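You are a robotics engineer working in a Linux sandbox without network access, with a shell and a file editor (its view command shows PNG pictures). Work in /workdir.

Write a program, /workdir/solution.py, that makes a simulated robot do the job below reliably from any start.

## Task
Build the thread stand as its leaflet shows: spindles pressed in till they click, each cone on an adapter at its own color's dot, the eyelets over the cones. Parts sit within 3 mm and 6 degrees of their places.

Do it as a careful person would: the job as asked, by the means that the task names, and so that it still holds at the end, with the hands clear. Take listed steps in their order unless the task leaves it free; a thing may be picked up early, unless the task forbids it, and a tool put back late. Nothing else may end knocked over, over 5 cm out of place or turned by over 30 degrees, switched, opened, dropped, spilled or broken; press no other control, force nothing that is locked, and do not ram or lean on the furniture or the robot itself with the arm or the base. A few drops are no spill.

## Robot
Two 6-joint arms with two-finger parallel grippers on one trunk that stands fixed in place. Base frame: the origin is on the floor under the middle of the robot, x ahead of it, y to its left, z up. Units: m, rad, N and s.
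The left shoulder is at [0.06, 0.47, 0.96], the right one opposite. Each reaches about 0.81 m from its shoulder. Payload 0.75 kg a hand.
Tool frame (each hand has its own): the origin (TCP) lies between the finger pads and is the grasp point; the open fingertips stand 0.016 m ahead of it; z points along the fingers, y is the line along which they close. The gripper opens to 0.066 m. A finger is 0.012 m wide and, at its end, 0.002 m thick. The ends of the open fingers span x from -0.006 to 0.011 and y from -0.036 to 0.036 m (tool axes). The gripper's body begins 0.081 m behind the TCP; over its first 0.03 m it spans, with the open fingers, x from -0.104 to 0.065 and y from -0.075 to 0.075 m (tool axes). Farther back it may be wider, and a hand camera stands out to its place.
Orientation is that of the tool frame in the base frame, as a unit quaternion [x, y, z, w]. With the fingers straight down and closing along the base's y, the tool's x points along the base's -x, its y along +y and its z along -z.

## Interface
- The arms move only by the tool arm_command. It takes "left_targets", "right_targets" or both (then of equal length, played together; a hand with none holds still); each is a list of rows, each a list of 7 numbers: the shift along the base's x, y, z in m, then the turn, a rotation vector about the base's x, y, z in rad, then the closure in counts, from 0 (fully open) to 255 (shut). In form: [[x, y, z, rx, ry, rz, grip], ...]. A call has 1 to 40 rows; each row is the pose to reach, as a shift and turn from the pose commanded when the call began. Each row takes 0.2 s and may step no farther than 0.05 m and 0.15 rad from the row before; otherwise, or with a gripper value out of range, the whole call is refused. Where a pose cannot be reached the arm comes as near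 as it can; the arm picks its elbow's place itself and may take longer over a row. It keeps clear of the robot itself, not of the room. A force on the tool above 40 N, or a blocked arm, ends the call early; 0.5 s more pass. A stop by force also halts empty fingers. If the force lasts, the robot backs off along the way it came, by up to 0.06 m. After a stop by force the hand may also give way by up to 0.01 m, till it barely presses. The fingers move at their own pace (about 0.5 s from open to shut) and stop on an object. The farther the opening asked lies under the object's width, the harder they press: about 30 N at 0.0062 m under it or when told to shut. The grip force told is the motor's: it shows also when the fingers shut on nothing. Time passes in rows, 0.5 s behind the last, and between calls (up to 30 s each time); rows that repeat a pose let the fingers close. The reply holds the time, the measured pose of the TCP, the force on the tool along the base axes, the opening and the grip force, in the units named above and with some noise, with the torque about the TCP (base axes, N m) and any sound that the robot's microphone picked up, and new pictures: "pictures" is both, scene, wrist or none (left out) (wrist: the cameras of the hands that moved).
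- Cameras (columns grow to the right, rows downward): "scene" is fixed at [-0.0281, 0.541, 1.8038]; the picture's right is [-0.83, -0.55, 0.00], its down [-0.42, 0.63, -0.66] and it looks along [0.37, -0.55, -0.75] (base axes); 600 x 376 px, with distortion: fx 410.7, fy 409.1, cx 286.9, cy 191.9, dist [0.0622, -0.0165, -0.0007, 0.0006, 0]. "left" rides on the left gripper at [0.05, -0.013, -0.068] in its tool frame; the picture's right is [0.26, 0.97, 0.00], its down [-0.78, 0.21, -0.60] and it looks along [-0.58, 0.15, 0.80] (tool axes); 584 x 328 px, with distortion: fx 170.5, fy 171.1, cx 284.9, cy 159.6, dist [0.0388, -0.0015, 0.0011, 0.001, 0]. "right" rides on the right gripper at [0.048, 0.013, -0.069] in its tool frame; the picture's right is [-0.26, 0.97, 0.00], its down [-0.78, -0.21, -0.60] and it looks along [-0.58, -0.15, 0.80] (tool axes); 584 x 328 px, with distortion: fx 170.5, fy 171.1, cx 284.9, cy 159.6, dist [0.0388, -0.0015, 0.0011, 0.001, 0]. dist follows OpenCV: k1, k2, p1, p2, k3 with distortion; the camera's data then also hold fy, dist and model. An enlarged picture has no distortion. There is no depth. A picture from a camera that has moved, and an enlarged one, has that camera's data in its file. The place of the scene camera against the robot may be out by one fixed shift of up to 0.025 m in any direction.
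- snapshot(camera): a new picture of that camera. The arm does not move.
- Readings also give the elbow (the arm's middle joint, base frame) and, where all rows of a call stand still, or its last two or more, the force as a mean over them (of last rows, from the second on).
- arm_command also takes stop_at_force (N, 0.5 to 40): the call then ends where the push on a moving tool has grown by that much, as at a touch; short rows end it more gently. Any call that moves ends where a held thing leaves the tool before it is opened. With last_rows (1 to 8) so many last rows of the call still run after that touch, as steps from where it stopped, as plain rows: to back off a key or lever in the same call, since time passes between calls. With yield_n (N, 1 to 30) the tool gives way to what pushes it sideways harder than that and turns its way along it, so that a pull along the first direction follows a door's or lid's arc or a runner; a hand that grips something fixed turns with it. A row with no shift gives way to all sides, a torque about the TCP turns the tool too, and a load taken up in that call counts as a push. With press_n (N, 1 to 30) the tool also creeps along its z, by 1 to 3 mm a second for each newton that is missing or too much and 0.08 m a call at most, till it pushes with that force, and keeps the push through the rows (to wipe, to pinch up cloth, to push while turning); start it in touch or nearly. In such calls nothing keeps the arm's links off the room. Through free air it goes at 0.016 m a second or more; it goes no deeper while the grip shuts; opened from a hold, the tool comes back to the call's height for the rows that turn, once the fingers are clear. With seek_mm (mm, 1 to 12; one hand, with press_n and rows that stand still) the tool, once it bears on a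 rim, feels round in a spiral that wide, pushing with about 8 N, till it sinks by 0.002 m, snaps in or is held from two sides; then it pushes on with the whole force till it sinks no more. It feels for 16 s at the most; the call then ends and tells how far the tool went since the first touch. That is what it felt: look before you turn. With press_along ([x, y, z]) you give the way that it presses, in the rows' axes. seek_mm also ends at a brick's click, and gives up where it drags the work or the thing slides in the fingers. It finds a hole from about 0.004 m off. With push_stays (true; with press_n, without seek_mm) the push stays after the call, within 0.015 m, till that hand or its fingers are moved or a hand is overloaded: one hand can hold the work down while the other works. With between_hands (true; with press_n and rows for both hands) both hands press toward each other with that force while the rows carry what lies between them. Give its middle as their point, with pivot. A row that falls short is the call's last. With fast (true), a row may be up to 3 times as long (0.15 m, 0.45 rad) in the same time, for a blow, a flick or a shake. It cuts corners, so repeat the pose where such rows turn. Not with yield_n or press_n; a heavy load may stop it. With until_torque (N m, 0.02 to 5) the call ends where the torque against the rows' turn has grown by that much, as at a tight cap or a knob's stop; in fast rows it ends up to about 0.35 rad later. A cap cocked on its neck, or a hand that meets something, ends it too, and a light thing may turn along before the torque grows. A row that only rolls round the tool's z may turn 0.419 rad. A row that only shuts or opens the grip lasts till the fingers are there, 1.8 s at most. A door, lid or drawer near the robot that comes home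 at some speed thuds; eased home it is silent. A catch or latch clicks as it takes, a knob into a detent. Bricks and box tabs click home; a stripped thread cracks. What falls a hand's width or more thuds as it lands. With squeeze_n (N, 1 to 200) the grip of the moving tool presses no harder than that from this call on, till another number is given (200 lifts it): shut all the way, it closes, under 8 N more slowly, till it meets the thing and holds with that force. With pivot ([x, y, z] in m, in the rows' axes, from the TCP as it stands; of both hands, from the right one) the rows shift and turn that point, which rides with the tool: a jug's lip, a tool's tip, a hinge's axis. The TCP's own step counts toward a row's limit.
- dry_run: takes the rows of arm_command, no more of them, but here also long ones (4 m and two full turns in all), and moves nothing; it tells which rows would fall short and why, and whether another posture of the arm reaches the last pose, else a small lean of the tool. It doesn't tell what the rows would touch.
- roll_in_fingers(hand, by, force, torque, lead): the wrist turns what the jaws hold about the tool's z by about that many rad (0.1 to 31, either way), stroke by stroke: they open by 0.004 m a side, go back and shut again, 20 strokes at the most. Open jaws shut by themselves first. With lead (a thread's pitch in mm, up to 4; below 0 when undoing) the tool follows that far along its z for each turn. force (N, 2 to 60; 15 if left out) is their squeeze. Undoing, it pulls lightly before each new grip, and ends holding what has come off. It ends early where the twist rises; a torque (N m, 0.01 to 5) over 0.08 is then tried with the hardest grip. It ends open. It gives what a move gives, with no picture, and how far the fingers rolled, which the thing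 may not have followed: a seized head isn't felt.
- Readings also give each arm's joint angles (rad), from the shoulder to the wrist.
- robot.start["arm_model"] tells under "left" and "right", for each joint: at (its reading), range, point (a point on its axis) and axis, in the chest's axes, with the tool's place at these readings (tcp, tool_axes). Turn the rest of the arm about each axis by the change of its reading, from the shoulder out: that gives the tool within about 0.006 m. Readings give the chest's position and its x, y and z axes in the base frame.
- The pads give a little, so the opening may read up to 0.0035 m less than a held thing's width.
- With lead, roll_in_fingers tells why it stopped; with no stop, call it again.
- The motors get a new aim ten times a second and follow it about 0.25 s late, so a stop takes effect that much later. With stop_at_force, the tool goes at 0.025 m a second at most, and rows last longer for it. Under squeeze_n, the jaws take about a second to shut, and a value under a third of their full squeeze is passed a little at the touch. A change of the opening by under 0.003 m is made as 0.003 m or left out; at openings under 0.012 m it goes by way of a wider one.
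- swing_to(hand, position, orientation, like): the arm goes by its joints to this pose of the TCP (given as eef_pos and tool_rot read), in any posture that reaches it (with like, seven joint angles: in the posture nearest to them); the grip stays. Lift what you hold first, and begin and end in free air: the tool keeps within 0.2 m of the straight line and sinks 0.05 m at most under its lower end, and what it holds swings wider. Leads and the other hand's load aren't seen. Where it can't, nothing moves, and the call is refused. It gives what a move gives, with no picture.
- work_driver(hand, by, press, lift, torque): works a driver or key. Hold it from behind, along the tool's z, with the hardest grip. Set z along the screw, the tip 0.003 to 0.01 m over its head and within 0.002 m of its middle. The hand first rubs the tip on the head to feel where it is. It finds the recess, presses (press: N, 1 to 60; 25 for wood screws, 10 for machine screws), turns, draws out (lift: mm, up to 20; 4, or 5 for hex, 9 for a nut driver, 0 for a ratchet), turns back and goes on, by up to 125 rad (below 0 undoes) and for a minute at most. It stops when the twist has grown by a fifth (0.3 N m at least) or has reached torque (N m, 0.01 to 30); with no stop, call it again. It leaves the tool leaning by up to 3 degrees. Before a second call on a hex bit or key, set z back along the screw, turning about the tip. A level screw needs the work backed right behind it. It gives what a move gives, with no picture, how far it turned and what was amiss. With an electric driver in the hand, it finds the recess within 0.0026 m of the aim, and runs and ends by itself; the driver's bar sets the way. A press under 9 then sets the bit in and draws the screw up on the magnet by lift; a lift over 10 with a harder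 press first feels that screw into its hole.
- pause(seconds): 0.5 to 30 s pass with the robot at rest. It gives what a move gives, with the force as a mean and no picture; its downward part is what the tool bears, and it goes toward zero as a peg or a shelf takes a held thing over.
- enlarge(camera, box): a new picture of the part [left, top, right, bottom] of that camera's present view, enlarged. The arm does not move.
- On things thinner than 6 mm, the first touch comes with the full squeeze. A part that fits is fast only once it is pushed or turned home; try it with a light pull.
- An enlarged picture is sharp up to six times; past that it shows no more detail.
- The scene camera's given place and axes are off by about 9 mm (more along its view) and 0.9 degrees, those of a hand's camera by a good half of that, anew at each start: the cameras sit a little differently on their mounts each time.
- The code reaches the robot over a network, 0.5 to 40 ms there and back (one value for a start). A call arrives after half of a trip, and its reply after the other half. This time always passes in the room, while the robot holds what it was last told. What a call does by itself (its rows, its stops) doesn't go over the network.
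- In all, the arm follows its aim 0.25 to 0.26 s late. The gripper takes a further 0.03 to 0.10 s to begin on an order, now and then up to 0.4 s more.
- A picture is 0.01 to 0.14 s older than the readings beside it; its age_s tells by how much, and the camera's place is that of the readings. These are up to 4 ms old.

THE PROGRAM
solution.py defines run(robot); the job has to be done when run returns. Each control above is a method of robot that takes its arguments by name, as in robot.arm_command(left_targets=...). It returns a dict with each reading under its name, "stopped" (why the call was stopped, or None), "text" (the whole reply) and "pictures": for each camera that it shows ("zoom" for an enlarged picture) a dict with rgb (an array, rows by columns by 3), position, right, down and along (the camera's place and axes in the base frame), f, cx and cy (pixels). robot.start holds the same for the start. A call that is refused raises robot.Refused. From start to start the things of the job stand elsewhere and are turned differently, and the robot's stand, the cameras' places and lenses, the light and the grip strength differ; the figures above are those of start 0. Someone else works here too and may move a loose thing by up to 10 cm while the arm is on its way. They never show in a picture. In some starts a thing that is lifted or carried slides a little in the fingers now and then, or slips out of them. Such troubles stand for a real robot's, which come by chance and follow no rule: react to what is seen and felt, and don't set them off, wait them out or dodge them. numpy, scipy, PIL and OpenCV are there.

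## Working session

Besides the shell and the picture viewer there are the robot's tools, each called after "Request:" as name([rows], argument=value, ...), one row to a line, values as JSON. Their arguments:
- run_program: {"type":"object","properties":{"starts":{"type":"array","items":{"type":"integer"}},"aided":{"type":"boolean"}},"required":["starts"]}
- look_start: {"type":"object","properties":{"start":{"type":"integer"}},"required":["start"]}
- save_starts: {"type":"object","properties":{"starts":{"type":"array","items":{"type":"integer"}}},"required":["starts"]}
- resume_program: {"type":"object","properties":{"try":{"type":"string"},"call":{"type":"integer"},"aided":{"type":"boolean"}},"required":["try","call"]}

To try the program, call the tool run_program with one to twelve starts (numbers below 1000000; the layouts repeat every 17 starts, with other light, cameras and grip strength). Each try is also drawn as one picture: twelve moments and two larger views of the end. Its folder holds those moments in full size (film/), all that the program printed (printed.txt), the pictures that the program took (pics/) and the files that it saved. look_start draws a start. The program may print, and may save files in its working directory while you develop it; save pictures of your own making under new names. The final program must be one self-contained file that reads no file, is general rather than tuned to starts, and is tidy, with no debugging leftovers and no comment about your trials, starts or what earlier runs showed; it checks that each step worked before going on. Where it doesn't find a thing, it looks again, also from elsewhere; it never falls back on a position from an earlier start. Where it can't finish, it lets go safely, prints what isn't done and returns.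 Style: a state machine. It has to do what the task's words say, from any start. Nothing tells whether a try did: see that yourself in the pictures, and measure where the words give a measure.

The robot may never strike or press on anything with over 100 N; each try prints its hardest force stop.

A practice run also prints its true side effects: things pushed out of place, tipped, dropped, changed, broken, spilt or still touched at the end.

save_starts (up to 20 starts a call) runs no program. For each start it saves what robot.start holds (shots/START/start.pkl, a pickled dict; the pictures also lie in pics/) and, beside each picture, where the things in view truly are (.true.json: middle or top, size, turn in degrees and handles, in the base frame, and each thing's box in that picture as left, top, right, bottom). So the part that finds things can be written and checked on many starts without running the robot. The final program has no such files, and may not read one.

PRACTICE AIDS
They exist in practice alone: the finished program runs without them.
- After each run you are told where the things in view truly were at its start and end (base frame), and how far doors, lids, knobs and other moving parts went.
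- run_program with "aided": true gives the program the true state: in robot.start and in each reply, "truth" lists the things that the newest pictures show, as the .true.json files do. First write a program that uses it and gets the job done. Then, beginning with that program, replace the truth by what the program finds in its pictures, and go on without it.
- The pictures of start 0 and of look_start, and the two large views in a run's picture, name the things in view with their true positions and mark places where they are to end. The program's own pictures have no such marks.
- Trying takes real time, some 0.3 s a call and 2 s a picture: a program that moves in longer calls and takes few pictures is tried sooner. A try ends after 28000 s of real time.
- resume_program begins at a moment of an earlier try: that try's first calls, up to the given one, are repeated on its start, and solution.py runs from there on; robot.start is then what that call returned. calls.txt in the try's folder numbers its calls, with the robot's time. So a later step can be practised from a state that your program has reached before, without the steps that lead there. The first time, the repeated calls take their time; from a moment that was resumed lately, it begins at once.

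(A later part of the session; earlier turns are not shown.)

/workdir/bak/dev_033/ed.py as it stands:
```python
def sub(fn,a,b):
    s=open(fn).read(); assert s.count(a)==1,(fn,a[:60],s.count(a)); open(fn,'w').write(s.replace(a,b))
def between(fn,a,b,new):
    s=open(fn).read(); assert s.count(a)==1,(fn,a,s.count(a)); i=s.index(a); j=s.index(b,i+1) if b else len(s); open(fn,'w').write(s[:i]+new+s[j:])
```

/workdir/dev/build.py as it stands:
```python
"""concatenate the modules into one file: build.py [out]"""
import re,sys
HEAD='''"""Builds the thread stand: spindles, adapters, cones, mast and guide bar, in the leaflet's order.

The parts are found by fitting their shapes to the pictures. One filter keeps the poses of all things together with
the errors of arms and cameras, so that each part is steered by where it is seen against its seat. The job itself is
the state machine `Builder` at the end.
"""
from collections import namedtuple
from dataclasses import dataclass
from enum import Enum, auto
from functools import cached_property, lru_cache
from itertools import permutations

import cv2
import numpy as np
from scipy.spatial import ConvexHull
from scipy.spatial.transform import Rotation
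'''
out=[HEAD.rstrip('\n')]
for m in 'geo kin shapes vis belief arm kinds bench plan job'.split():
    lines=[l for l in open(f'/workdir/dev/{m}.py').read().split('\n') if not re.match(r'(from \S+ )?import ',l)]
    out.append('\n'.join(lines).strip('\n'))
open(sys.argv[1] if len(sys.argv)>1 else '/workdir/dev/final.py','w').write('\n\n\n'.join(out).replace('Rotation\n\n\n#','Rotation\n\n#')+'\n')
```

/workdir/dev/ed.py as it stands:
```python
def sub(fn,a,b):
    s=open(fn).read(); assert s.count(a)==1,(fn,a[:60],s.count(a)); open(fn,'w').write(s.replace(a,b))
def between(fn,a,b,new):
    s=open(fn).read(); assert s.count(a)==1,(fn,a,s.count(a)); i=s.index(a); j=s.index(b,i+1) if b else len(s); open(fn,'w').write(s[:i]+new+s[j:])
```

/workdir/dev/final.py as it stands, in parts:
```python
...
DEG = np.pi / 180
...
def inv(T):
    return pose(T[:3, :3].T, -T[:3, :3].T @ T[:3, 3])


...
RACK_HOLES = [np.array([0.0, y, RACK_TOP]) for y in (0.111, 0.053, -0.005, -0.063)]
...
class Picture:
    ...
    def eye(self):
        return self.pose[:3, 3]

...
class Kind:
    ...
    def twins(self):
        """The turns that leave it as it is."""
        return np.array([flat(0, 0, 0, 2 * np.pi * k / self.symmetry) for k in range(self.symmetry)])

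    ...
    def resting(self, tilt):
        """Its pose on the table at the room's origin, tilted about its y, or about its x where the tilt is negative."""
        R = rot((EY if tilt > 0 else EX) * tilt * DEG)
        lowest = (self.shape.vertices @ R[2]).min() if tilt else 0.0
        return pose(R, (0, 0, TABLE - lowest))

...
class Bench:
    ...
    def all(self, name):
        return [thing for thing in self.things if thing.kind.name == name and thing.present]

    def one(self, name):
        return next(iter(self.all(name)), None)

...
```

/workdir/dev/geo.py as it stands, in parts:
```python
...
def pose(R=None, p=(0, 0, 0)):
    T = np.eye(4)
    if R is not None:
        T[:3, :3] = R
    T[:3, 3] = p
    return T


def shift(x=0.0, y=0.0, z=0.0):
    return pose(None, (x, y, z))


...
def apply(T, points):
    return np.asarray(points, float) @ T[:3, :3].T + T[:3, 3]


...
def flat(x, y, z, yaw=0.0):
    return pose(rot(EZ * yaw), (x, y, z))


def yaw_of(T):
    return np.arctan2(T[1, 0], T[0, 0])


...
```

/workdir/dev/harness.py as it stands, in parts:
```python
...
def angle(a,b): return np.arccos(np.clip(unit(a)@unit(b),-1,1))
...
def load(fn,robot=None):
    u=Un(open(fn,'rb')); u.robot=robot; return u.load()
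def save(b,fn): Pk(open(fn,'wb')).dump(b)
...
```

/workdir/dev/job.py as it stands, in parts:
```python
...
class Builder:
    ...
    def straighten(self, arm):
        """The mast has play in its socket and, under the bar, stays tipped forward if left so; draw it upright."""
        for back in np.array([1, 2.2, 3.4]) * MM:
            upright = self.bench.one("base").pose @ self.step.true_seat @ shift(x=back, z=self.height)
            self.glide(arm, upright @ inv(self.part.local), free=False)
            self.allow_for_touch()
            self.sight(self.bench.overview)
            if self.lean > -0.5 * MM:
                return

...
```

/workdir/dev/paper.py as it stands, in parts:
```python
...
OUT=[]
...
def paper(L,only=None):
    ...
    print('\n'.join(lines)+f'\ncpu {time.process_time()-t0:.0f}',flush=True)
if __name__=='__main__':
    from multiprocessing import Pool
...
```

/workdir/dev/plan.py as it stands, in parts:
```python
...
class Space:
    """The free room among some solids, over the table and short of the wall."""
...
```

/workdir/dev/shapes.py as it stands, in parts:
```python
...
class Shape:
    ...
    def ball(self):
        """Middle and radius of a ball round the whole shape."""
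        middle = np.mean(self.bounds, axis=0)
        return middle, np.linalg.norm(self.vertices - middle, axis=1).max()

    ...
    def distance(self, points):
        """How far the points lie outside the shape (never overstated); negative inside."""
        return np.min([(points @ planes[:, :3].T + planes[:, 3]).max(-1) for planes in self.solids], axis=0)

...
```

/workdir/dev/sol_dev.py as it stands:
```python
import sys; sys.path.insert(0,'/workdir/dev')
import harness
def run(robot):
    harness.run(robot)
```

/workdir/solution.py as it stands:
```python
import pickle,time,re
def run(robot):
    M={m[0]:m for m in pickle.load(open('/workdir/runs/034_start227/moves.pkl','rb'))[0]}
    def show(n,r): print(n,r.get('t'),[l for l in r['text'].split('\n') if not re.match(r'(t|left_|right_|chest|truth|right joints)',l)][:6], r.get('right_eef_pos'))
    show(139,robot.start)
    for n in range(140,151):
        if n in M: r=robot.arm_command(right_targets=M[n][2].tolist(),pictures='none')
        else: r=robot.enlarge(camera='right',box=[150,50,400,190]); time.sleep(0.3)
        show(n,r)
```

```bash
cd /workdir/dev; cp sol_dev.py ../solution.py; python - <<'E'
from ed import *
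sub('job.py',"self.step.true_seat @ shift(x=back, z=self.height)","self.step.true_seat @ shift(x=back, z=-MM)")
E
cat > t7.py <<'E'
from harness import *
for L in range(17):
    B=load(f'../data/sv{L}.pkl'); b=B.bench; f=b.front
    def P(t): m=t.middle; return f'({(m[0]-f)*100:.0f},{m[1]*100:.0f}'+(f' t{angle(t.pose[:3,2],EZ)/DEG:.0f} z{(m[2]-TABLE)*1e3:.0f}' if t.kind.name=='spindle' else f' y{yaw_of(t.pose)/DEG:.0f}' if not t.kind.round else '')+')'
    print(f'L{L} f{f:.2f} w{b.wall:.2f}',' '.join(n[:4]+''.join(P(t) for t in b.all(n)) for n in ('base','rack','spindle','bar','spool','thimble','dish','vase','leaflet')))
E
python t7.py
```

```text
L0 f0.36 w-0.67 base(18,-23 y10) rack(8,10 y166) spin(7,4 t0 z54)(8,10 t0 z54)(12,27 t102 z12)(15,15 t102 z12) bar(24,-57 y-1) spoo(17,6) thim(23,-2) dish(30,23) vase(35,-53) leaf(39,-23 y3)
L1 f0.34 w-0.67 base(21,-17 y-12) rack(10,14 y179) spin(4,9 t102 z13)(10,32 t37 z32)(15,23 t102 z12)(6,11 t102 z13) bar(25,-49 y3) spoo(20,11) thim dish(33,28) vase(37,-48) leaf(42,-12 y-1)
L2 f0.36 w-0.68 base(18,-18 y-8) rack(6,14 y178) spin(7,19 t0 z54)(13,18 t102 z12)(11,14 t71 z24)(14,10 t103 z12) bar(24,-44 y-1) spoo(17,10) thim(22,3) dish(29,28) vase(34,-48) leaf(39,-17 y-1)
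L3 f0.31 w-0.65 base(17,-18 y0) rack(7,15 y-180) spin(7,21 t0 z55)(11,30 t102 z12)(12,16 t70 z26)(12,2 t102 z13) bar(24,-43 y1) spoo(17,12) thim(23,4) dish(29,29) vase(35,-46) leaf(39,-15 y-0)
L4 f0.34 w-0.65 base(18,-17 y-4) rack(14,18 y-172) spin(13,29 t0 z55)(10,14 t102 z13)(9,2 t103 z13)(23,16 t99 z14) bar(24,-44 y1) spoo(25,17) thim(24,4) dish(31,29) vase(36,-47) leaf(40,-17 y2)
L5 f0.44 w-0.65 base(13,-19 y-0) rack(5,17 y11) spin(4,22 t0 z55)(8,26 t70 z26)(2,12 t72 z25)(11,2 t102 z13) bar(20,-45 y-0) spoo(14,11) thim(21,3) dish(27,28) vase(31,-47) leaf(35,-19 y0)
L6 f0.29 w-0.74 base(22,-29 y-9) rack(9,4 y-180) spin(13,19 t103 z13)(5,1 t102 z13)(4,-4 t102 z13)(13,4 t71 z26) bar(25,-57 y-3) spoo(19,1) thim(25,-7) dish(32,18) vase(36,-58) leaf(42,-31 y-1)
L7 f0.36 w-0.65 base(17,-19 y-3) rack(7,18 y174) spin(7,23 t0 z55)(12,32 t102 z13)(10,3 t102 z13)(10,10 t105 z12) bar(22,-44 y-0) spoo(17,11) thim(23,3) dish(30,28) vase(33,-47) leaf(38,-19 y-0)
L8 f0.31 w-0.69 base(19,-25 y7) rack(6,9 y-180) spin(10,10 t60 z30)(2,12 t70 z26)(12,-7 t103 z13)(16,20 t102 z14) bar(23,-57 y-179) spoo(17,6) thim(23,-1) dish(30,23) vase(34,-52) leaf(40,-25 y-0)
L9 f0.40 w-0.65 base(15,-17 y-3) rack(8,13 y8) spin(7,18 t0 z55)(8,12 t0 z55)(9,6 t0 z55)(2,30 t104 z13) bar(23,-44 y-4) spoo(18,11) thim(24,3) dish(31,28) vase(35,-47) leaf(40,-19 y-0)
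L10 f0.30 w-0.71 base(16,-27 y-7) rack(8,8 y171) spin(7,2 t0 z55)(8,8 t0 z55)(5,18 t103 z13)(16,23 t103 z13) bar(21,-52 y1) spoo(18,1) thim(24,-7) dish(31,18) vase(34,-58) leaf(40,-30 y-2)
L11 f0.35 w-0.65 base(17,-16 y-5) rack(11,18 y164) spin(11,36 t102 z13)(4,16 t102 z13)(17,14 t102 z13)(16,20 t102 z13) bar(24,-46 y-0) spoo(20,12) thim(24,3) dish(31,28) vase(35,-48) leaf(41,-20 y-1)
L12 f0.38 w-0.71 base(20,-20 y-1) rack(10,14 y-177) spin(10,8 t0 z55)(13,28 t102 z13)(5,21 t103 z13)(14,16 t72 z25) bar(26,-50 y1) spoo(21,12) thim(26,-2) dish(33,24) vase(38,-53) leaf(42,-22 y-1)
L13 f0.34 w-0.70 base(16,-23 y-7) rack(5,8 y-179) spin(5,13 t0 z55)(19,20 t102 z13)(9,-1 t70 z25)(9,4 t102 z12) bar(25,-52 y0) spoo(16,4) thim(24,-2) dish(32,23) vase(36,-52) leaf(41,-13 y-1)
L14 f0.28 w-0.70 base(23,-21 y-3) rack(8,10 y-177) spin(8,4 t0 z55)(7,15 t0 z54)(15,5 t102 z12)(14,25 t98 z14) bar(25,-50 y3) spoo(18,8) thim(26,-2) dish(33,24) vase(37,-52) leaf(41,-23 y-0)
L15 f0.30 w-0.64 base(20,-16 y4) rack(7,15 y178) spin(13,30 t102 z12)(3,22 t102 z13)(1,13 t102 z12)(10,2 t101 z13) bar(24,-44 y1) spoo(18,11) thim(24,4) dish(31,29) vase(36,-47) leaf(41,-19 y1)
L16 f0.30 w-0.70 base(21,-21 y4) rack(10,14 y-174) spin(10,14 t0 z54)(9,19 t0 z55)(3,-2 t102 z13)(5,22 t103 z13) bar(24,-52 y-1) spoo(17,6) thim(24,-2) dish(30,23) vase(35,-52) leaf(39,-24 y1)
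```

```bash
cd /workdir/dev; cat > fuzz.py <<'E'
"""paper runs on made-up layouts: fuzz.py from to"""
import paper
from paper import *
def room(b,t,T):
    return Space([o.solid for o in b.things if o is not t]).room(t.kind.shape,T,.05)
def mutate(B,rng):
    b=B.bench; f=b.front; U=rng.uniform
    gone=shift(0,0,5)
    for t in b.all('spindle'): t.local=gone
    def jiggle(ts,dx,dy,dyaw,least):
        old=[t.local for t in ts]; c=old[0][:3,3]
        for t in ts: t.local=gone
        for _ in range(50):
            M=shift(*(c+(U(-dx,dx),U(-dy,dy),0)))@flat(0,0,0,U(-dyaw,dyaw)*DEG)@shift(*-c)
            if all(room(b,t,M@T)>least and apply(M@T,t.kind.shape.vertices)[:,0].min()>f+.012 for t,T in zip(ts,old)): break
        else: M=np.eye(4)
        for t,T in zip(ts,old): t.local=M@T
    jiggle([b.one('rack'),b.one('mast')],.03,.02,10,.01); jiggle([b.one('base')],.02,.02,8,.012)
    if rng.random()<.3: t=b.one('bar'); m=t.middle; t.local=flat(2*m[0],2*m[1],0,np.pi)@t.local
    jiggle([b.one('bar')],.015,.015,4,.01)
    for t in b.things:
        if t.kind.name=='adapter': jiggle([t],.025,.025,0,.012)
        if 'cone' in t.kind.name: jiggle([t],.025,.025,0,.015)
    rack=b.one('rack'); R=rack.pose
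    if (inv(R)@b.one('mast').pose)[1,3]>0: R=R@rack.kind.twins[1]
    modes=[rng.choice(3,p=(.27,.55,.18)) for _ in range(4)]
    for mode,t,h in sorted(zip(modes,b.all('spindle'),RACK_HOLES),key=lambda x:x[0]):
        H=R@shift(*h)
        if mode==0: t.local=H; continue
        for k in range(3000):
            T=flat(H[0,3]+U(-.07,.11),H[1,3]+U(-.1,.09),0,U(-np.pi,np.pi))@t.kind.resting(102 if mode==1 or k>2500 else 70); r=room(b,t,T)
            if apply(T,t.kind.shape.ball[0])[0]<f+.012 or apply(T,t.kind.shape.vertices)[:,0].min()<f-.01: continue
            if mode==2 and k<=2500:
                if 0<r<.002 and rack.kind.shape.distance(apply(inv(rack.pose)@T,[(0,0,z) for z in np.arange(.03,.064,.003)])).min()<.0075: break
            elif r>.001: break
        t.local=T
_load=paper.load
def run1(seed):
    rng=np.random.default_rng(seed)
    def load(fn): B=_load(fn); mutate(B,rng); save(B,f'../data/fz/{seed}.pkl'); return B
    paper.load=load; paper.save=lambda B,fn:save(B,f'../data/fz/fail{seed}_{B.steps.index(B.step)}.pkl')
    print(f'#### seed {seed}'); paper.paper(seed%17)
if __name__=='__main__':
    os.makedirs('../data/fz',exist_ok=True)
    for s in range(int(sys.argv[1]),int(sys.argv[2])):
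        try: run1(s)
        except Exception: traceback.print_exc(file=sys.stdout); OUT.clear()
E
mkdir -p ../fzcode && cp *.py ../fzcode/ && cd ../fzcode && (nohup nice python fuzz.py 0 60 > ../v/fz0.txt 2>&1 &) ; cd ../dev; python build.py /workdir/solution.py; sleep 100; cut -c1-220 ../v/fz0.txt
```

```text
Traceback (most recent call last):
  File "/workdir/fzcode/fuzz.py", line 37, in <module>
    _load=paper.load
          ^^^^^^^^^^
AttributeError: 'function' object has no attribute 'load'
```

```bash
cd /workdir/dev; sed -i 's/^import paper$/import paper as PP/; s/_load=paper.load/_load=PP.load/; s/paper.load=load; paper.save=/PP.load=load; PP.save=/; s/paper.paper(seed/PP.paper(seed/' fuzz.py; cp fuzz.py ../fzcode/; cd ../fzcode && (nohup nice python fuzz.py 0 60 > ../v/fz0.txt 2>&1 &) ; sleep 120; cut -c1-220 ../v/fz0.txt; head -30 /workdir/solution.py
```

```text
#### seed 0
== L0
spindle pick 5.9 L:h18 w11/25 l-75 c1.2 pass 2.3[0.13 0.04 0.12] R:h50 w11/25 l30 c1.4 seat 0.2 q[ 0.7 0.3 1.5 -0.1 0.8 0.2]
spindle pick 6.6 3s pick 6.5 2s L:h2 w4/18 l90 c2.6 pass 1.9[0.13 0.03 0.12] 19s R:h31 w11/25 l0 c0.6 seat 0.2 q[ 0.6 0.6 0.9 -0.  1.6 0. ]
spindle pick 6.6 L:h2 w4/18 l90 c2.6 pass 1.8[0.13 0.03 0.12] 18s R:h31 w11/25 l0 c0.6 seat 0.0 q[ 0.4 0.6 1. -0.  1.5 -0.1]
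spindle pick 7.9 L:h18 w11/25 l-75 c1.2 pass 4.0[0.08 0.11 0.11] R:h40 w11/25 l30 c0.9 seat 0.2 q[ 0.3 0.2 1.7 -0.  0.7 0. ]
adapter pick 9.7 pick 1.7 pick 1.6 R:h19 w22/36 l15 c1.2 seat 0.5 q[ 0.7 0.5 1.1 -0.  1.3 0.1]
adapter pick 9.7 pick 1.6 pick 1.6 R:h19 w22/36 l15 c1.2 seat 0.5 q[ 0.6 0.4 1.2 -0.  1.3 0. ]
adapter pick 9.8 pick 1.6 R:h19 w22/36 l0 c1.1 seat 0.4 q[ 0.4 0.6 0.9 -0.  1.7 -0.9]
adapter pick 9.8 R:h20 w22/32 l45 c3.0 seat 1.0 q[ 0.5 0.1 1.8 -0.8 0.8 1.2]
red con pick 1.3 R:h56 w34/48 l45 c0.5 seat 0.5 q[ 0.8 0.2 1.6 -0.6 0.7 0.9]
yellow  pick 0.5 R:h55 w34/48 l15 c0.5 seat 0.1 q[ 0.6 0.4 1.2 -0.  1.3 0. ]
green c pick 0.5 R:h55 w34/48 l15 c0.5 seat 0.1 q[ 0.4 0.4 1.3 0.  1.3 -0.1]
blue co pick 0.5 R:h55 w34/48 l15 c0.5 seat 0.1 q[ 0.3 0.3 1.3 -0.  1.2 0. ]
mast    pick 4.2 R:h121 w24/38 l-60 c1.8 seat 1.7 q[ 0.6 0.1 1.7 -0.8 0.3 -2.2]
bar     pick 4.9 R:h19 w32/42 l30 c3.5 seat 0.2 q[ 0.5 0.4 1. -0.1 1.2 0.2]
cpu 80
"""Builds the thread stand: spindles, adapters, cones, mast and guide bar, in the leaflet's order.

The parts are found by fitting their shapes to the pictures. One filter keeps the poses of all things together with
the errors of arms and cameras, so that each part is steered by where it is seen against its seat. The job itself is
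the state machine `Builder` at the end.
"""
from collections import namedtuple
from dataclasses import dataclass
from enum import Enum, auto
from functools import cached_property, lru_cache
from itertools import permutations

import cv2
import numpy as np
from scipy.spatial import ConvexHull
from scipy.spatial.transform import Rotation

# ---------------------------------------------------------------- geometry

MM = 0.001
DEG = np.pi / 180
EX, EY, EZ = np.eye(3)


def unit(v):
    v = np.asarray(v, float)
    return v / np.maximum(np.linalg.norm(v, axis=-1, keepdims=True), 1e-12)


def rot(vector):
```

```bash
cd /workdir; free -m | head -2; pgrep -af fuzz; wc -l solution.py; cmp solution.py <(python dev/build.py /dev/stdout) && echo same; cp solution.py bak/solution_v1.py
```

```text
               total        used        free      shared  buff/cache   available
Mem:            3984         513        2813          13         939        3471
2405 solution.py
same
```

Request:
run_program(starts=[306,308,309,311,316,317,318,322,310,321])

```text
start 306: the program ran to its end; ended at 826 s after 496 calls; force stops 0; side effects: threads spindle2 on the floor; picture: runs/036_start306/film.png
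truly, at the start (base frame, m): thread stand base middle [0.54, -0.229, 0.928], turned -80.0 degrees; cone adapter middle [0.544, -0.033, 0.922], turned -39.0 degrees; red thread cone middle [0.484, -0.613, 0.95], turned 161.0 degrees; cone adapter middle [0.424, -0.166, 0.922], turned 99.0 degrees; yellow thread cone middle [0.495, -0.42, 0.95], turned -93.0 degrees; cone adapter middle [0.429, -0.25, 0.922], turned 44.0 degrees; green thread cone middle [0.424, -0.451, 0.95], turned 1.0 degrees; cone adapter middle [0.395, -0.323, 0.922], turned -99.0 degrees; blue thread cone middle [0.491, -0.503, 0.95], turned -83.0 degrees; flat mast middle [0.414, -0.01, 0.994], turned -104.0 degrees; thread guide bar middle [0.594, -0.57, 0.917], turned -92.0 degrees; cone spindle middle [0.481, 0.269, 0.922], turned 104.0 degrees; cone spindle middle [0.511, 0.154, 0.922], turned -130.0 degrees; cone spindle middle [0.441, 0.099, 0.963], turned -104.0 degrees; cone spindle middle [0.427, 0.042, 0.963], turned -104.0 degrees; spindle rack middle [0.442, 0.104, 0.923], turned -104.0 degrees
truly, at the end (base frame, m): thread stand base middle [0.54, -0.229, 0.928], turned -80.0 degrees; cone adapter middle [0.544, -0.033, 0.922], turned -39.0 degrees; red thread cone middle [0.484, -0.613, 0.95], turned 161.0 degrees; cone adapter middle [0.424, -0.166, 0.922], turned 99.0 degrees; yellow thread cone middle [0.495, -0.42, 0.95], turned -93.0 degrees; cone adapter middle [0.429, -0.25, 0.922], turned 44.0 degrees; green thread cone middle [0.424, -0.451, 0.95], turned 1.0 degrees; cone adapter middle [0.395, -0.323, 0.922], turned -99.0 degrees; blue thread cone middle [0.491, -0.503, 0.95], turned -83.0 degrees; flat mast middle [0.414, -0.01, 0.994], turned -104.0 degrees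; thread guide bar middle [0.594, -0.57, 0.917], turned -92.0 degrees; cone spindle middle [0.509, -0.134, 0.954], turned 43.0 degrees; cone spindle middle [0.52, -0.199, 0.954], turned 126.0 degrees; cone spindle middle [0.532, -0.264, 0.954], turned -136.0 degrees
truly, parts that move: spares drawer slides from 0 (shut) to 320 (open) mm: 0 at the start, 0 to 0 on the way, 0 at the end
line_up: the right hand was stopped on its way
check_seat: the spindle is not to be seen on its seat
line_up: the spindle is not in the hand as it was
line_up: the spindle cannot be brought over its seat
make_room: no spindle is within sight and reach
make_room: no spindle is within sight and reach
make_room: no spindle is within sight and reach
make_room: no spindle is within sight and reach
make_room: no spindle is within sight and reach
make_room: no spindle is within sight and reach
make_room: no spindle is within sight and reach
make_room: no spindle is within sight and reach
make_room: no spindle is within sight and reach
not fitted: spindle, adapter, adapter, adapter, adapter, red cone, yellow cone, green cone, blue cone, mast, bar

start 308: the program ran to its end; ended at 906 s after 582 calls; force stops 0; side effects: none; picture: runs/036_start308/film.png
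truly, at the start (base frame, m): thread stand base middle [0.54, -0.176, 0.928], turned -99.0 degrees; cone adapter middle [0.402, -0.078, 0.922], turned 47.0 degrees; red thread cone middle [0.412, -0.542, 0.95], turned -87.0 degrees; cone adapter middle [0.415, -0.136, 0.922], turned -108.0 degrees; yellow thread cone middle [0.505, -0.363, 0.95], turned -65.0 degrees; cone adapter middle [0.431, -0.212, 0.922], turned 117.0 degrees; green thread cone middle [0.428, -0.418, 0.95], turned 83.0 degrees; cone adapter middle [0.42, -0.282, 0.922], turned -129.0 degrees; blue thread cone middle [0.503, -0.485, 0.95], turned 153.0 degrees; flat mast middle [0.425, 0.019, 0.994], turned -92.0 degrees; thread guide bar middle [0.596, -0.438, 0.917], turned -91.0 degrees; cone spindle middle [0.493, 0.186, 0.922], turned -44.0 degrees; cone spindle middle [0.43, 0.189, 0.963], turned -92.0 degrees; cone spindle middle [0.477, 0.142, 0.934], turned -27.0 degrees; cone spindle middle [0.508, 0.096, 0.922], turned -18.0 degrees; pin dish middle [0.66, 0.28, 0.93], turned 90.0 degrees
truly, at the end (base frame, m): thread stand base middle [0.54, -0.176, 0.928], turned -99.0 degrees; red thread cone middle [0.543, -0.075, 0.972], turned -38.0 degrees; yellow thread cone middle [0.531, -0.14, 0.972], turned -43.0 degrees; green thread cone middle [0.522, -0.205, 0.972], turned 105.0 degrees; blue thread cone middle [0.511, -0.271, 0.972], turned 175.0 degrees; flat mast middle [0.574, -0.181, 0.994], turned -99.0 degrees; thread guide bar middle [0.553, -0.178, 1.063], turned -98.0 degrees; cone spindle middle [0.511, -0.272, 0.954], turned -65.0 degrees
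truly, parts that move: odds drawer slides from 0 (shut) to 320 (open) mm: 0 at the start, 0 to 0 on the way, 0 at the end; glue drawer slides from 0 (shut) to 320 (open) mm: 0 at the start, 0 to 0 on the way, 0 at the end; spares drawer slides from 0 (shut) to 320 (open) mm: 0 at the start, 0 to 0 on the way, 0 at the end
pick: the adapter is not where it was
the thread stand is built

start 309: the program ran to its end; ended at 895 s after 587 calls; force stops 1, the hardest at 40 N; side effects: none; picture: runs/036_start309/film.png
truly, at the start (base frame, m): thread stand base middle [0.477, -0.184, 0.928], turned -91.0 degrees; cone adapter middle [0.34, -0.17, 0.922], turned 45.0 degrees; red thread cone middle [0.383, -0.574, 0.95], turned 101.0 degrees; cone adapter middle [0.353, -0.032, 0.922], turned -10.0 degrees; yellow thread cone middle [0.436, -0.39, 0.95], turned -93.0 degrees; cone adapter middle [0.377, -0.327, 0.922], turned -7.0 degrees; green thread cone middle [0.333, -0.468, 0.95], turned -147.0 degrees; cone adapter middle [0.328, -0.337, 0.922], turned -67.0 degrees; blue thread cone middle [0.455, -0.5, 0.95], turned -174.0 degrees; flat mast middle [0.387, 0.03, 0.994], turned -91.0 degrees; thread guide bar middle [0.536, -0.445, 0.917], turned -90.0 degrees; cone spindle middle [0.428, 0.29, 0.922], turned 37.0 degrees; cone spindle middle [0.39, 0.199, 0.963], turned -91.0 degrees; cone spindle middle [0.435, 0.154, 0.935], turned 4.0 degrees; cone spindle middle [0.43, 0.013, 0.922], turned 71.0 degrees; red thread drawer middle [0.717, 0.593, 1.086], slid to 0.0 (shut 0.0, open 0.135)
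truly, at the end (base frame, m): thread stand base middle [0.477, -0.184, 0.928], turned -91.0 degrees; red thread cone middle [0.465, -0.084, 0.972], turned -139.0 degrees; cone adapter middle [0.461, -0.283, 0.944], turned 4.0 degrees; yellow thread cone middle [0.463, -0.151, 0.972], turned -62.0 degrees; green thread cone middle [0.461, -0.217, 0.972], turned -166.0 degrees; blue thread cone middle [0.461, -0.284, 0.972], turned -141.0 degrees; flat mast middle [0.511, -0.185, 0.994], turned -91.0 degrees; thread guide bar middle [0.49, -0.185, 1.063], turned -91.0 degrees; cone spindle middle [0.465, -0.085, 0.954], turned -135.0 degrees; cone spindle middle [0.464, -0.151, 0.954], turned 50.0 degrees; cone spindle middle [0.461, -0.283, 0.954], turned -34.0 degrees
truly, parts that move: red thread drawer slides from 0 (shut) to 135 (open) mm: 0 at the start, 0 to 0 on the way, 0 at the end; glue drawer slides from 0 (shut) to 320 (open) mm: 0 at the start, 0 to 0 on the way, 0 at the end; spares drawer slides from 0 (shut) to 320 (open) mm: 0 at the start, 0 to 0 on the way, 0 at the end
pick: the right hand was stopped
set_down: the green cone has slipped out of the hand
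the thread stand is built

start 311: the program ran to its end; ended at 1014 s after 613 calls; force stops 0; side effects: none; picture: runs/036_start311/film.png
truly, at the start (base frame, m): thread stand base middle [0.57, -0.19, 0.928], turned -90.0 degrees; red thread cone middle [0.479, -0.47, 0.95], turned -81.0 degrees; cone adapter middle [0.47, -0.152, 0.922], turned -99.0 degrees; yellow thread cone middle [0.531, -0.395, 0.95], turned -63.0 degrees; cone adapter middle [0.462, -0.2, 0.922], turned -3.0 degrees; green thread cone middle [0.436, -0.32, 0.95], turned 142.0 degrees; cone adapter middle [0.48, -0.251, 0.922], turned -98.0 degrees; blue thread cone middle [0.56, -0.508, 0.95], turned -68.0 degrees; flat mast middle [0.51, 0.057, 0.994], turned -79.0 degrees; thread guide bar middle [0.636, -0.445, 0.917], turned -90.0 degrees; cone spindle middle [0.517, 0.26, 0.935], turned -24.0 degrees; cone spindle middle [0.478, 0.224, 0.963], turned -79.0 degrees; cone spindle middle [0.456, 0.118, 0.934], turned -158.0 degrees; cone spindle middle [0.548, 0.02, 0.922], turned 163.0 degrees; spindle rack middle [0.488, 0.173, 0.923], turned -79.0 degrees; spool of red thread middle [0.58, 0.11, 0.93], turned 90.0 degrees
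truly, at the end (base frame, m): thread stand base middle [0.57, -0.19, 0.928], turned -90.0 degrees; red thread cone middle [0.557, -0.09, 0.972], turned -33.0 degrees; yellow thread cone middle [0.556, -0.156, 0.972], turned -48.0 degrees; green thread cone middle [0.557, -0.222, 0.972], turned 157.0 degrees; blue thread cone middle [0.556, -0.288, 0.972], turned -54.0 degrees; flat mast middle [0.604, -0.19, 0.994], turned -90.0 degrees; thread guide bar middle [0.582, -0.19, 1.063], turned -90.0 degrees
truly, parts that move: odds drawer slides from 0 (shut) to 320 (open) mm: 0 at the start, 0 to 0 on the way, 0 at the end; glue drawer slides from 0 (shut) to 320 (open) mm: 0 at the start, 0 to 0 on the way, 0 at the end; spares drawer slides from 0 (shut) to 320 (open) mm: 0 at the start, 0 to 0 on the way, 0 at the end
pick: the adapter is not where it was
the thread stand is built

start 316: the program ran to its end; ended at 757 s after 533 calls; force stops 0; side effects: none; picture: runs/036_start316/film.png
truly, at the start (base frame, m): thread stand base middle [0.466, -0.262, 0.928], turned -96.0 degrees; cone adapter middle [0.344, -0.11, 0.922], turned 2.0 degrees; red thread cone middle [0.376, -0.653, 0.95], turned -70.0 degrees; cone adapter middle [0.343, -0.178, 0.922], turned -89.0 degrees; yellow thread cone middle [0.437, -0.463, 0.95], turned -89.0 degrees; cone adapter middle [0.343, -0.288, 0.922], turned -62.0 degrees; green thread cone middle [0.362, -0.488, 0.95], turned -161.0 degrees; cone adapter middle [0.348, -0.386, 0.922], turned 165.0 degrees; blue thread cone middle [0.414, -0.559, 0.95], turned -99.0 degrees; flat mast middle [0.363, -0.032, 0.994], turned -98.0 degrees; thread guide bar middle [0.511, -0.52, 0.917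], turned -89.0 degrees; cone spindle middle [0.455, 0.233, 0.922], turned -57.0 degrees; cone spindle middle [0.35, 0.183, 0.922], turned -169.0 degrees; cone spindle middle [0.38, 0.079, 0.963], turned -98.0 degrees; cone spindle middle [0.371, 0.022, 0.963], turned -98.0 degrees; red thread drawer middle [0.717, 0.493, 1.086], slid to 0.0 (shut 0.0, open 0.135)
truly, at the end (base frame, m): thread stand base middle [0.466, -0.262, 0.928], turned -96.0 degrees; red thread cone middle [0.462, -0.162, 0.972], turned -2.0 degrees; yellow thread cone middle [0.456, -0.227, 0.972], turned -66.0 degrees; green thread cone middle [0.449, -0.293, 0.972], turned -138.0 degrees; blue thread cone middle [0.443, -0.359, 0.972], turned -75.0 degrees; flat mast middle [0.5, -0.266, 0.994], turned -96.0 degrees; thread guide bar middle [0.478, -0.264, 1.063], turned -96.0 degrees; cone spindle middle [0.449, -0.294, 0.954], turned 63.0 degrees; cone spindle middle [0.442, -0.359, 0.954], turned -159.0 degrees
truly, parts that move: red thread drawer slides from 0 (shut) to 135 (open) mm: 0 at the start, 0 to 0 on the way, 0 at the end; spares drawer slides from 0 (shut) to 320 (open) mm: 0 at the start, 0 to 0 on the way, 0 at the end; glue drawer slides from 0 (shut) to 320 (open) mm: 0 at the start, 0 to 0 on the way, 0 at the end
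check_seat: the mast is not home
the thread stand is built

start 317: the program ran to its end; ended at 884 s after 575 calls; force stops 0; side effects: none; picture: runs/036_start317/film.png
truly, at the start (base frame, m): thread stand base middle [0.526, -0.162, 0.928], turned -95.0 degrees; cone adapter middle [0.408, -0.062, 0.922], turned 94.0 degrees; red thread cone middle [0.417, -0.527, 0.95], turned -1.0 degrees; cone adapter middle [0.412, -0.216, 0.922], turned -121.0 degrees; yellow thread cone middle [0.496, -0.355, 0.95], turned -61.0 degrees; cone adapter middle [0.37, -0.272, 0.922], turned 39.0 degrees; green thread cone middle [0.4, -0.416, 0.95], turned -87.0 degrees; cone adapter middle [0.424, -0.298, 0.922], turned -22.0 degrees; blue thread cone middle [0.469, -0.439, 0.95], turned -180.0 degrees; flat mast middle [0.429, 0.066, 0.994], turned -106.0 degrees; thread guide bar middle [0.593, -0.458, 0.917], turned -90.0 degrees; cone spindle middle [0.465, 0.36, 0.922], turned 128.0 degrees; cone spindle middle [0.513, 0.203, 0.922], turned -46.0 degrees; cone spindle middle [0.522, 0.141, 0.922], turned 48.0 degrees; cone spindle middle [0.394, 0.164, 0.922], turned 157.0 degrees; spindle rack middle [0.462, 0.179, 0.923], turned -106.0 degrees
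truly, at the end (base frame, m): thread stand base middle [0.526, -0.162, 0.928], turned -95.0 degrees; red thread cone middle [0.521, -0.061, 0.972], turned 55.0 degrees; yellow thread cone middle [0.516, -0.128, 0.972], turned -35.0 degrees; green thread cone middle [0.509, -0.194, 0.972], turned -77.0 degrees; blue thread cone middle [0.502, -0.26, 0.972], turned -154.0 degrees; flat mast middle [0.56, -0.165, 0.994], turned -95.0 degrees; thread guide bar middle [0.538, -0.163, 1.063], turned -95.0 degrees; cone spindle middle [0.504, -0.26, 0.954], turned 65.0 degrees; cone spindle middle [0.52, -0.062, 0.954], turned 11.0 degrees
truly, parts that move: yellow thread drawer slides from 0 (shut) to 135 (open) mm: 0 at the start, 0 to 0 on the way, 0 at the end; spares drawer slides from 0 (shut) to 320 (open) mm: 0 at the start, 0 to 0 on the way, 0 at the end; glue drawer slides from 0 (shut) to 320 (open) mm: 0 at the start, 0 to 0 on the way, 0 at the end
check_seat: the spindle is not home
the thread stand is built

start 318: the program ran to its end; ended at 819 s after 556 calls; force stops 0; side effects: none; picture: runs/036_start318/film.png
truly, at the start (base frame, m): thread stand base middle [0.577, -0.201, 0.928], turned -92.0 degrees; cone adapter middle [0.483, -0.081, 0.922], turned 165.0 degrees; red thread cone middle [0.492, -0.603, 0.95], turned -95.0 degrees; cone adapter middle [0.469, -0.189, 0.922], turned -106.0 degrees; yellow thread cone middle [0.535, -0.429, 0.95], turned -108.0 degrees; cone adapter middle [0.467, -0.274, 0.922], turned -81.0 degrees; green thread cone middle [0.452, -0.442, 0.95], turned -13.0 degrees; cone adapter middle [0.463, -0.359, 0.922], turned -150.0 degrees; blue thread cone middle [0.56, -0.539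, 0.95], turned -87.0 degrees; flat mast middle [0.485, 0.02, 0.994], turned -87.0 degrees; thread guide bar middle [0.634, -0.508, 0.917], turned -89.0 degrees; cone spindle middle [0.51, 0.279, 0.922], turned 83.0 degrees; cone spindle middle [0.436, 0.209, 0.922], turned -5.0 degrees; cone spindle middle [0.524, 0.155, 0.934], turned 6.0 degrees; cone spindle middle [0.483, 0.074, 0.963], turned -87.0 degrees; spindle rack middle [0.479, 0.138, 0.923], turned -87.0 degrees
truly, at the end (base frame, m): thread stand base middle [0.577, -0.201, 0.928], turned -92.0 degrees; cone adapter middle [0.566, -0.101, 0.944], turned 149.0 degrees; red thread cone middle [0.566, -0.1, 0.972], turned -20.0 degrees; cone adapter middle [0.564, -0.167, 0.944], turned -106.0 degrees; yellow thread cone middle [0.564, -0.168, 0.972], turned -64.0 degrees; green thread cone middle [0.563, -0.232, 0.972], turned 16.0 degrees; blue thread cone middle [0.56, -0.3, 0.972], turned -69.0 degrees; flat mast middle [0.611, -0.202, 0.994], turned -92.0 degrees; thread guide bar middle [0.59, -0.201, 1.063], turned -92.0 degrees; cone spindle middle [0.561, -0.299, 0.954], turned -25.0 degrees
truly, parts that move: glue drawer slides from 0 (shut) to 320 (open) mm: 0 at the start, 0 to 0 on the way, 0 at the end; spares drawer slides from 0 (shut) to 320 (open) mm: 0 at the start, 0 to 0 on the way, 0 at the end
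the thread stand is built

start 322: the program ran to its end; ended at 761 s after 528 calls; force stops 0; side effects: none; picture: runs/036_start322/film.png
truly, at the start (base frame, m): thread stand base middle [0.512, -0.216, 0.928], turned -87.0 degrees; cone adapter middle [0.36, -0.062, 0.922], turned -110.0 degrees; red thread cone middle [0.357, -0.533, 0.95], turned 26.0 degrees; cone adapter middle [0.42, -0.224, 0.922], turned -107.0 degrees; yellow thread cone middle [0.444, -0.402, 0.95], turned -109.0 degrees; cone adapter middle [0.336, -0.155, 0.922], turned -41.0 degrees; green thread cone middle [0.365, -0.448, 0.95], turned -97.0 degrees; cone adapter middle [0.355, -0.288, 0.922], turned 52.0 degrees; blue thread cone middle [0.461, -0.5, 0.95], turned -5.0 degrees; flat mast middle [0.417, 0.023, 0.994], turned -85.0 degrees; thread guide bar middle [0.542, -0.519, 0.917], turned -92.0 degrees; cone spindle middle [0.357, 0.224, 0.922], turned -143.0 degrees; cone spindle middle [0.401, 0.192, 0.963], turned -85.0 degrees; cone spindle middle [0.407, 0.135, 0.963], turned -85.0 degrees; cone spindle middle [0.339, -0.015, 0.922], turned 71.0 degrees; red thread drawer middle [0.717, 0.543, 1.086], slid to 0.0 (shut 0.0, open 0.135)
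truly, at the end (base frame, m): thread stand base middle [0.512, -0.216, 0.928], turned -87.0 degrees; cone adapter middle [0.503, -0.315, 0.944], turned -136.0 degrees; red thread cone middle [0.492, -0.116, 0.972], turned 45.0 degrees; yellow thread cone middle [0.495, -0.183, 0.972], turned -90.0 degrees; cone adapter middle [0.495, -0.183, 0.944], turned -53.0 degrees; green thread cone middle [0.5, -0.249, 0.972], turned -63.0 degrees; cone adapter middle [0.492, -0.117, 0.944], turned 52.0 degrees; blue thread cone middle [0.504, -0.315, 0.972], turned 13.0 degrees; flat mast middle [0.546, -0.213, 0.994], turned -86.0 degrees; thread guide bar middle [0.524, -0.215, 1.063], turned -87.0 degrees; cone spindle middle [0.492, -0.118, 0.954], turned -101.0 degrees; cone spindle middle [0.504, -0.315, 0.954], turned -32.0 degrees
truly, parts that move: red thread drawer slides from 0 (shut) to 135 (open) mm: 0 at the start, 0 to 0 on the way, 0 at the end; glue drawer slides from 0 (shut) to 320 (open) mm: 0 at the start, 0 to 0 on the way, 0 at the end; spares drawer slides from 0 (shut) to 320 (open) mm: 0 at the start, 0 to 0 on the way, 0 at the end
the thread stand is built

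start 310: the program ran to its end; ended at 823 s after 538 calls; force stops 0; side effects: none; picture: runs/036_start310/film.png
truly, at the start (base frame, m): thread stand base middle [0.528, -0.176, 0.928], turned -95.0 degrees; cone adapter middle [0.42, -0.046, 0.922], turned 164.0 degrees; red thread cone middle [0.399, -0.44, 0.95], turned 140.0 degrees; cone adapter middle [0.423, -0.124, 0.922], turned 42.0 degrees; yellow thread cone middle [0.489, -0.404, 0.95], turned -149.0 degrees; cone adapter middle [0.41, -0.177, 0.922], turned -119.0 degrees; green thread cone middle [0.408, -0.351, 0.95], turned 59.0 degrees; cone adapter middle [0.416, -0.244, 0.922], turned -5.0 degrees; blue thread cone middle [0.482, -0.563, 0.95], turned 98.0 degrees; flat mast middle [0.506, 0.063, 0.994], turned -83.0 degrees; thread guide bar middle [0.586, -0.445, 0.917], turned -90.0 degrees; cone spindle middle [0.477, 0.289, 0.963], turned -83.0 degrees; cone spindle middle [0.45, 0.139, 0.922], turned -124.0 degrees; cone spindle middle [0.573, 0.151, 0.922], turned -20.0 degrees; cone spindle middle [0.433, 0.018, 0.922], turned -170.0 degrees; red thread drawer middle [0.767, 0.593, 1.086], slid to 0.0 (shut 0.0, open 0.135)
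truly, at the end (base frame, m): thread stand base middle [0.528, -0.176, 0.928], turned -95.0 degrees; red thread cone middle [0.523, -0.075, 0.972], turned -179.0 degrees; yellow thread cone middle [0.518, -0.142, 0.972], turned -124.0 degrees; green thread cone middle [0.512, -0.207, 0.972], turned 70.0 degrees; blue thread cone middle [0.507, -0.273, 0.972], turned -25.0 degrees; flat mast middle [0.562, -0.179, 0.994], turned -95.0 degrees; thread guide bar middle [0.541, -0.177, 1.063], turned -95.0 degrees; cone spindle middle [0.517, -0.142, 0.954], turned 157.0 degrees; cone spindle middle [0.506, -0.274, 0.954], turned 149.0 degrees; cone spindle middle [0.523, -0.076, 0.954], turned -125.0 degrees
truly, parts that move: red thread drawer slides from 0 (shut) to 135 (open) mm: 0 at the start, 0 to 0 on the way, 0 at the end; glue drawer slides from 0 (shut) to 320 (open) mm: 0 at the start, 0 to 0 on the way, 0 at the end; spares drawer slides from 0 (shut) to 320 (open) mm: 0 at the start, 0 to 0 on the way, 0 at the end
the thread stand is built

start 321: the program ran to its end; ended at 954 s after 594 calls; force stops 0; side effects: none; picture: runs/036_start321/film.png
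truly, at the start (base frame, m): thread stand base middle [0.499, -0.165, 0.928], turned -86.0 degrees; cone adapter middle [0.323, -0.042, 0.922], turned 101.0 degrees; red thread cone middle [0.34, -0.456, 0.95], turned 90.0 degrees; cone adapter middle [0.391, -0.149, 0.922], turned -56.0 degrees; yellow thread cone middle [0.458, -0.403, 0.95], turned -116.0 degrees; cone adapter middle [0.338, -0.178, 0.922], turned -75.0 degrees; green thread cone middle [0.362, -0.331, 0.95], turned -138.0 degrees; cone adapter middle [0.353, -0.243, 0.922], turned -165.0 degrees; blue thread cone middle [0.425, -0.495, 0.95], turned -72.0 degrees; flat mast middle [0.365, 0.025, 0.994], turned -92.0 degrees; thread guide bar middle [0.536, -0.445, 0.917], turned -90.0 degrees; cone spindle middle [0.424, 0.295, 0.922], turned 177.0 degrees; cone spindle middle [0.331, 0.212, 0.922], turned -159.0 degrees; cone spindle middle [0.308, 0.131, 0.922], turned 179.0 degrees; cone spindle middle [0.4, 0.017, 0.922], turned -138.0 degrees; red thread drawer middle [0.717, 0.593, 1.086], slid to 0.0 (shut 0.0, open 0.135)
truly, at the end (base frame, m): thread stand base middle [0.499, -0.165, 0.928], turned -86.0 degrees; red thread cone middle [0.48, -0.067, 0.972], turned -176.0 degrees; yellow thread cone middle [0.484, -0.133, 0.972], turned -98.0 degrees; green thread cone middle [0.488, -0.199, 0.972], turned -133.0 degrees; blue thread cone middle [0.492, -0.264, 0.972], turned -53.0 degrees; flat mast middle [0.533, -0.163, 0.994], turned -86.0 degrees; thread guide bar middle [0.511, -0.165, 1.063], turned -86.0 degrees
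truly, parts that move: red thread drawer slides from 0 (shut) to 135 (open) mm: 0 at the start, 0 to 0 on the way, 0 at the end; bobbins drawer slides from 0 (shut) to 135 (open) mm: 0 at the start, 0 to 0 on the way, 0 at the end; odds drawer slides from 0 (shut) to 320 (open) mm: 0 at the start, 0 to 0 on the way, 0 at the end; glue drawer slides from 0 (shut) to 320 (open) mm: 0 at the start, 0 to 0 on the way, 0 at the end; spares drawer slides from 0 (shut) to 320 (open) mm: 0 at the start, 0 to 0 on the way, 0 at the end
the thread stand is built
```

View /workdir/runs/036_start306/film.png

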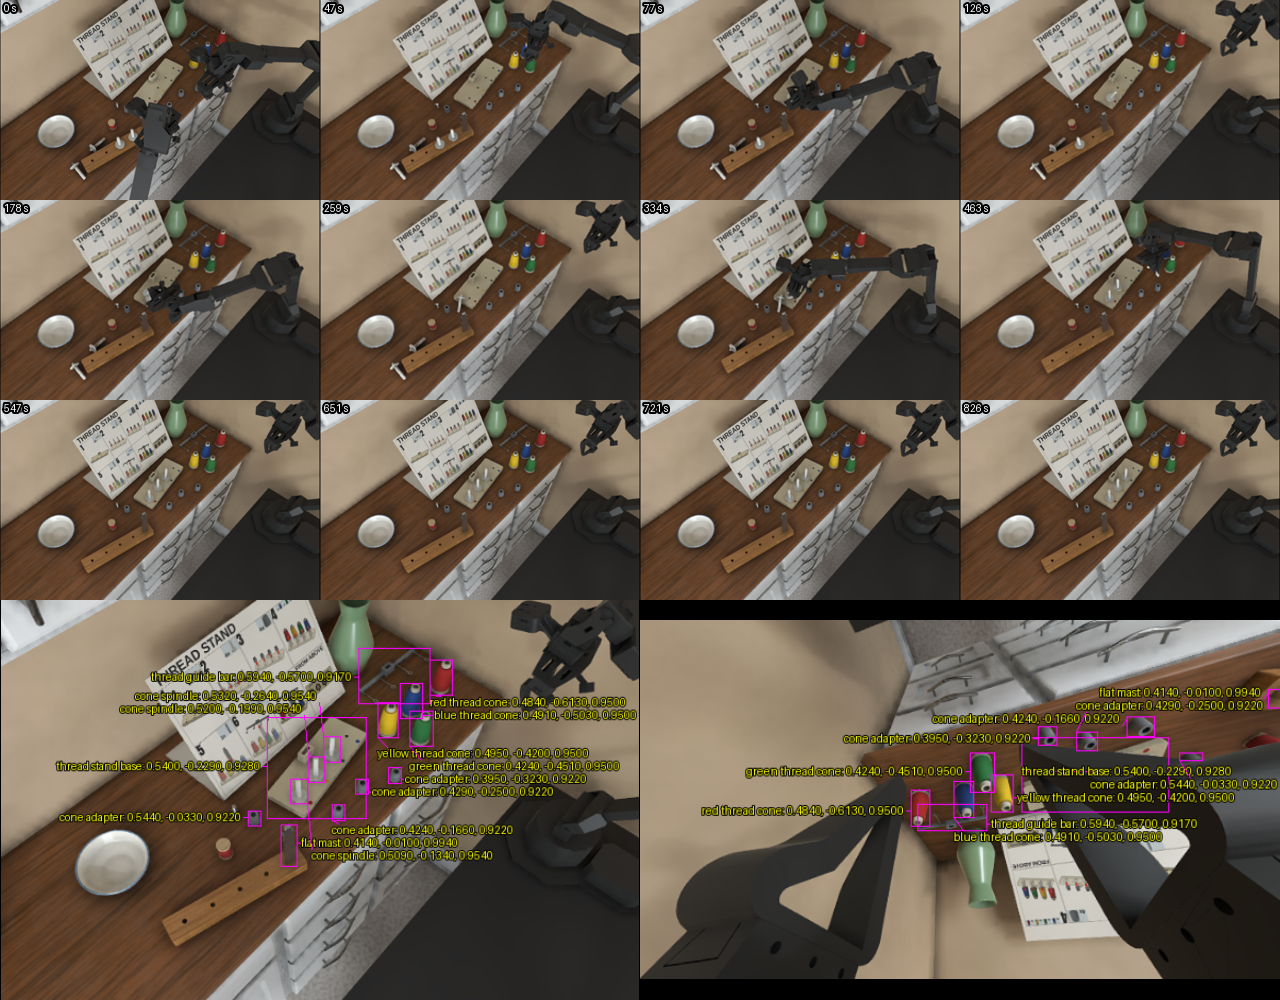

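```bash
cd /workdir; ls runs/036_start306 runs/036_start306/film; head -c 600 runs/036_start306/calls.txt; ls runs/036_start306/pics | wc -l; grep -c "^####" v/fz0.txt; grep -E "####|!!!|Trace|Error" v/fz0.txt | grep -B1 -E "!!!|Trace|Error" | sed 's/ q\[[^]]*\]//g' | cut -c1-250
```

```text
runs/036_start306:
calls.txt
film
film.png
pics
printed.txt
solution.py

runs/036_start306/film:
00_0s.png
01_47s.png
02_77s.png
03_126s.png
04_178s.png
05_259s.png
06_334s.png
07_463s.png
08_547s.png
09_651s.png
10_721s.png
11_826s.png
1 0.0 s snapshot
2 0.3 s enlarge
3 8.4 s arm_command
4 8.4 s snapshot
5 8.7 s enlarge
6 12.1 s arm_command
7 12.2 s snapshot
8 12.2 s enlarge
9 12.2 s enlarge
10 12.3 s enlarge
11 12.3 s enlarge
12 12.4 s enlarge
13 12.4 s enlarge
14 25.4 s arm_command
15 30.2 s arm_command
16 30.2 s enlarge
17 33.3 s arm_command
18 33.3 s enlarge
19 41.0 s arm_command
20 41.9 s arm_command
21 44.1 s arm_command
22 44.1 s enlarge
23 47.1 s arm_command
24 47.1 s enlarge
25 49.7 s arm_command
26 49.8 s enlarge
27 54.1 s arm_command
28 62.5 s arm_command
29 63.7 s arm_command
30 63.7 s snapshot
31 66.0 s arm_comm536
37
#### seed 4
spindle pick 11.9 L:h102 w8/22 l-45 c2.1 LAY 6.5[ 0.53 -0.02] yaw-96 !!! MAKE_ROOM no spindle is within sight and reach
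#### seed 5
spindle pick 7.1 pick 7.1 4s L:h24 w11/25 l105 c0.9 ROUTE-FAIL !!! PICK there is no free way for the left hand
--
#### seed 8
spindle pick 11.8 L:h102 w8/22 l-45 c2.0 LAY 8.2[ 0.6  -0.07] yaw-102 !!! MAKE_ROOM no spindle is within sight and reach
--
#### seed 12
spindle pick 12.0 L:h102 w8/22 l-45 c2.1 LAY 7.0[ 0.57 -0.05] yaw-96 !!! MAKE_ROOM no spindle is within sight and reach
--
#### seed 16
spindle pick 11.9 L:h102 w8/22 l-45 c2.0 LAY 9.9[0.53 0.41] yaw178 !!! MAKE_ROOM no spindle is within sight and reach
--
#### seed 27
spindle pick 5.4 3s pick 3.3 pick 1.9 R:h24 w11/25 l45 c0.8 ROUTE-FAIL !!! LINE_UP there is no free way for the right hand
--
#### seed 29
spindle pick 12.0 L:h102 w8/22 l-45 c2.1 LAY 10.0[0.5  0.41] yaw174 !!! MAKE_ROOM no spindle is within sight and reach
```

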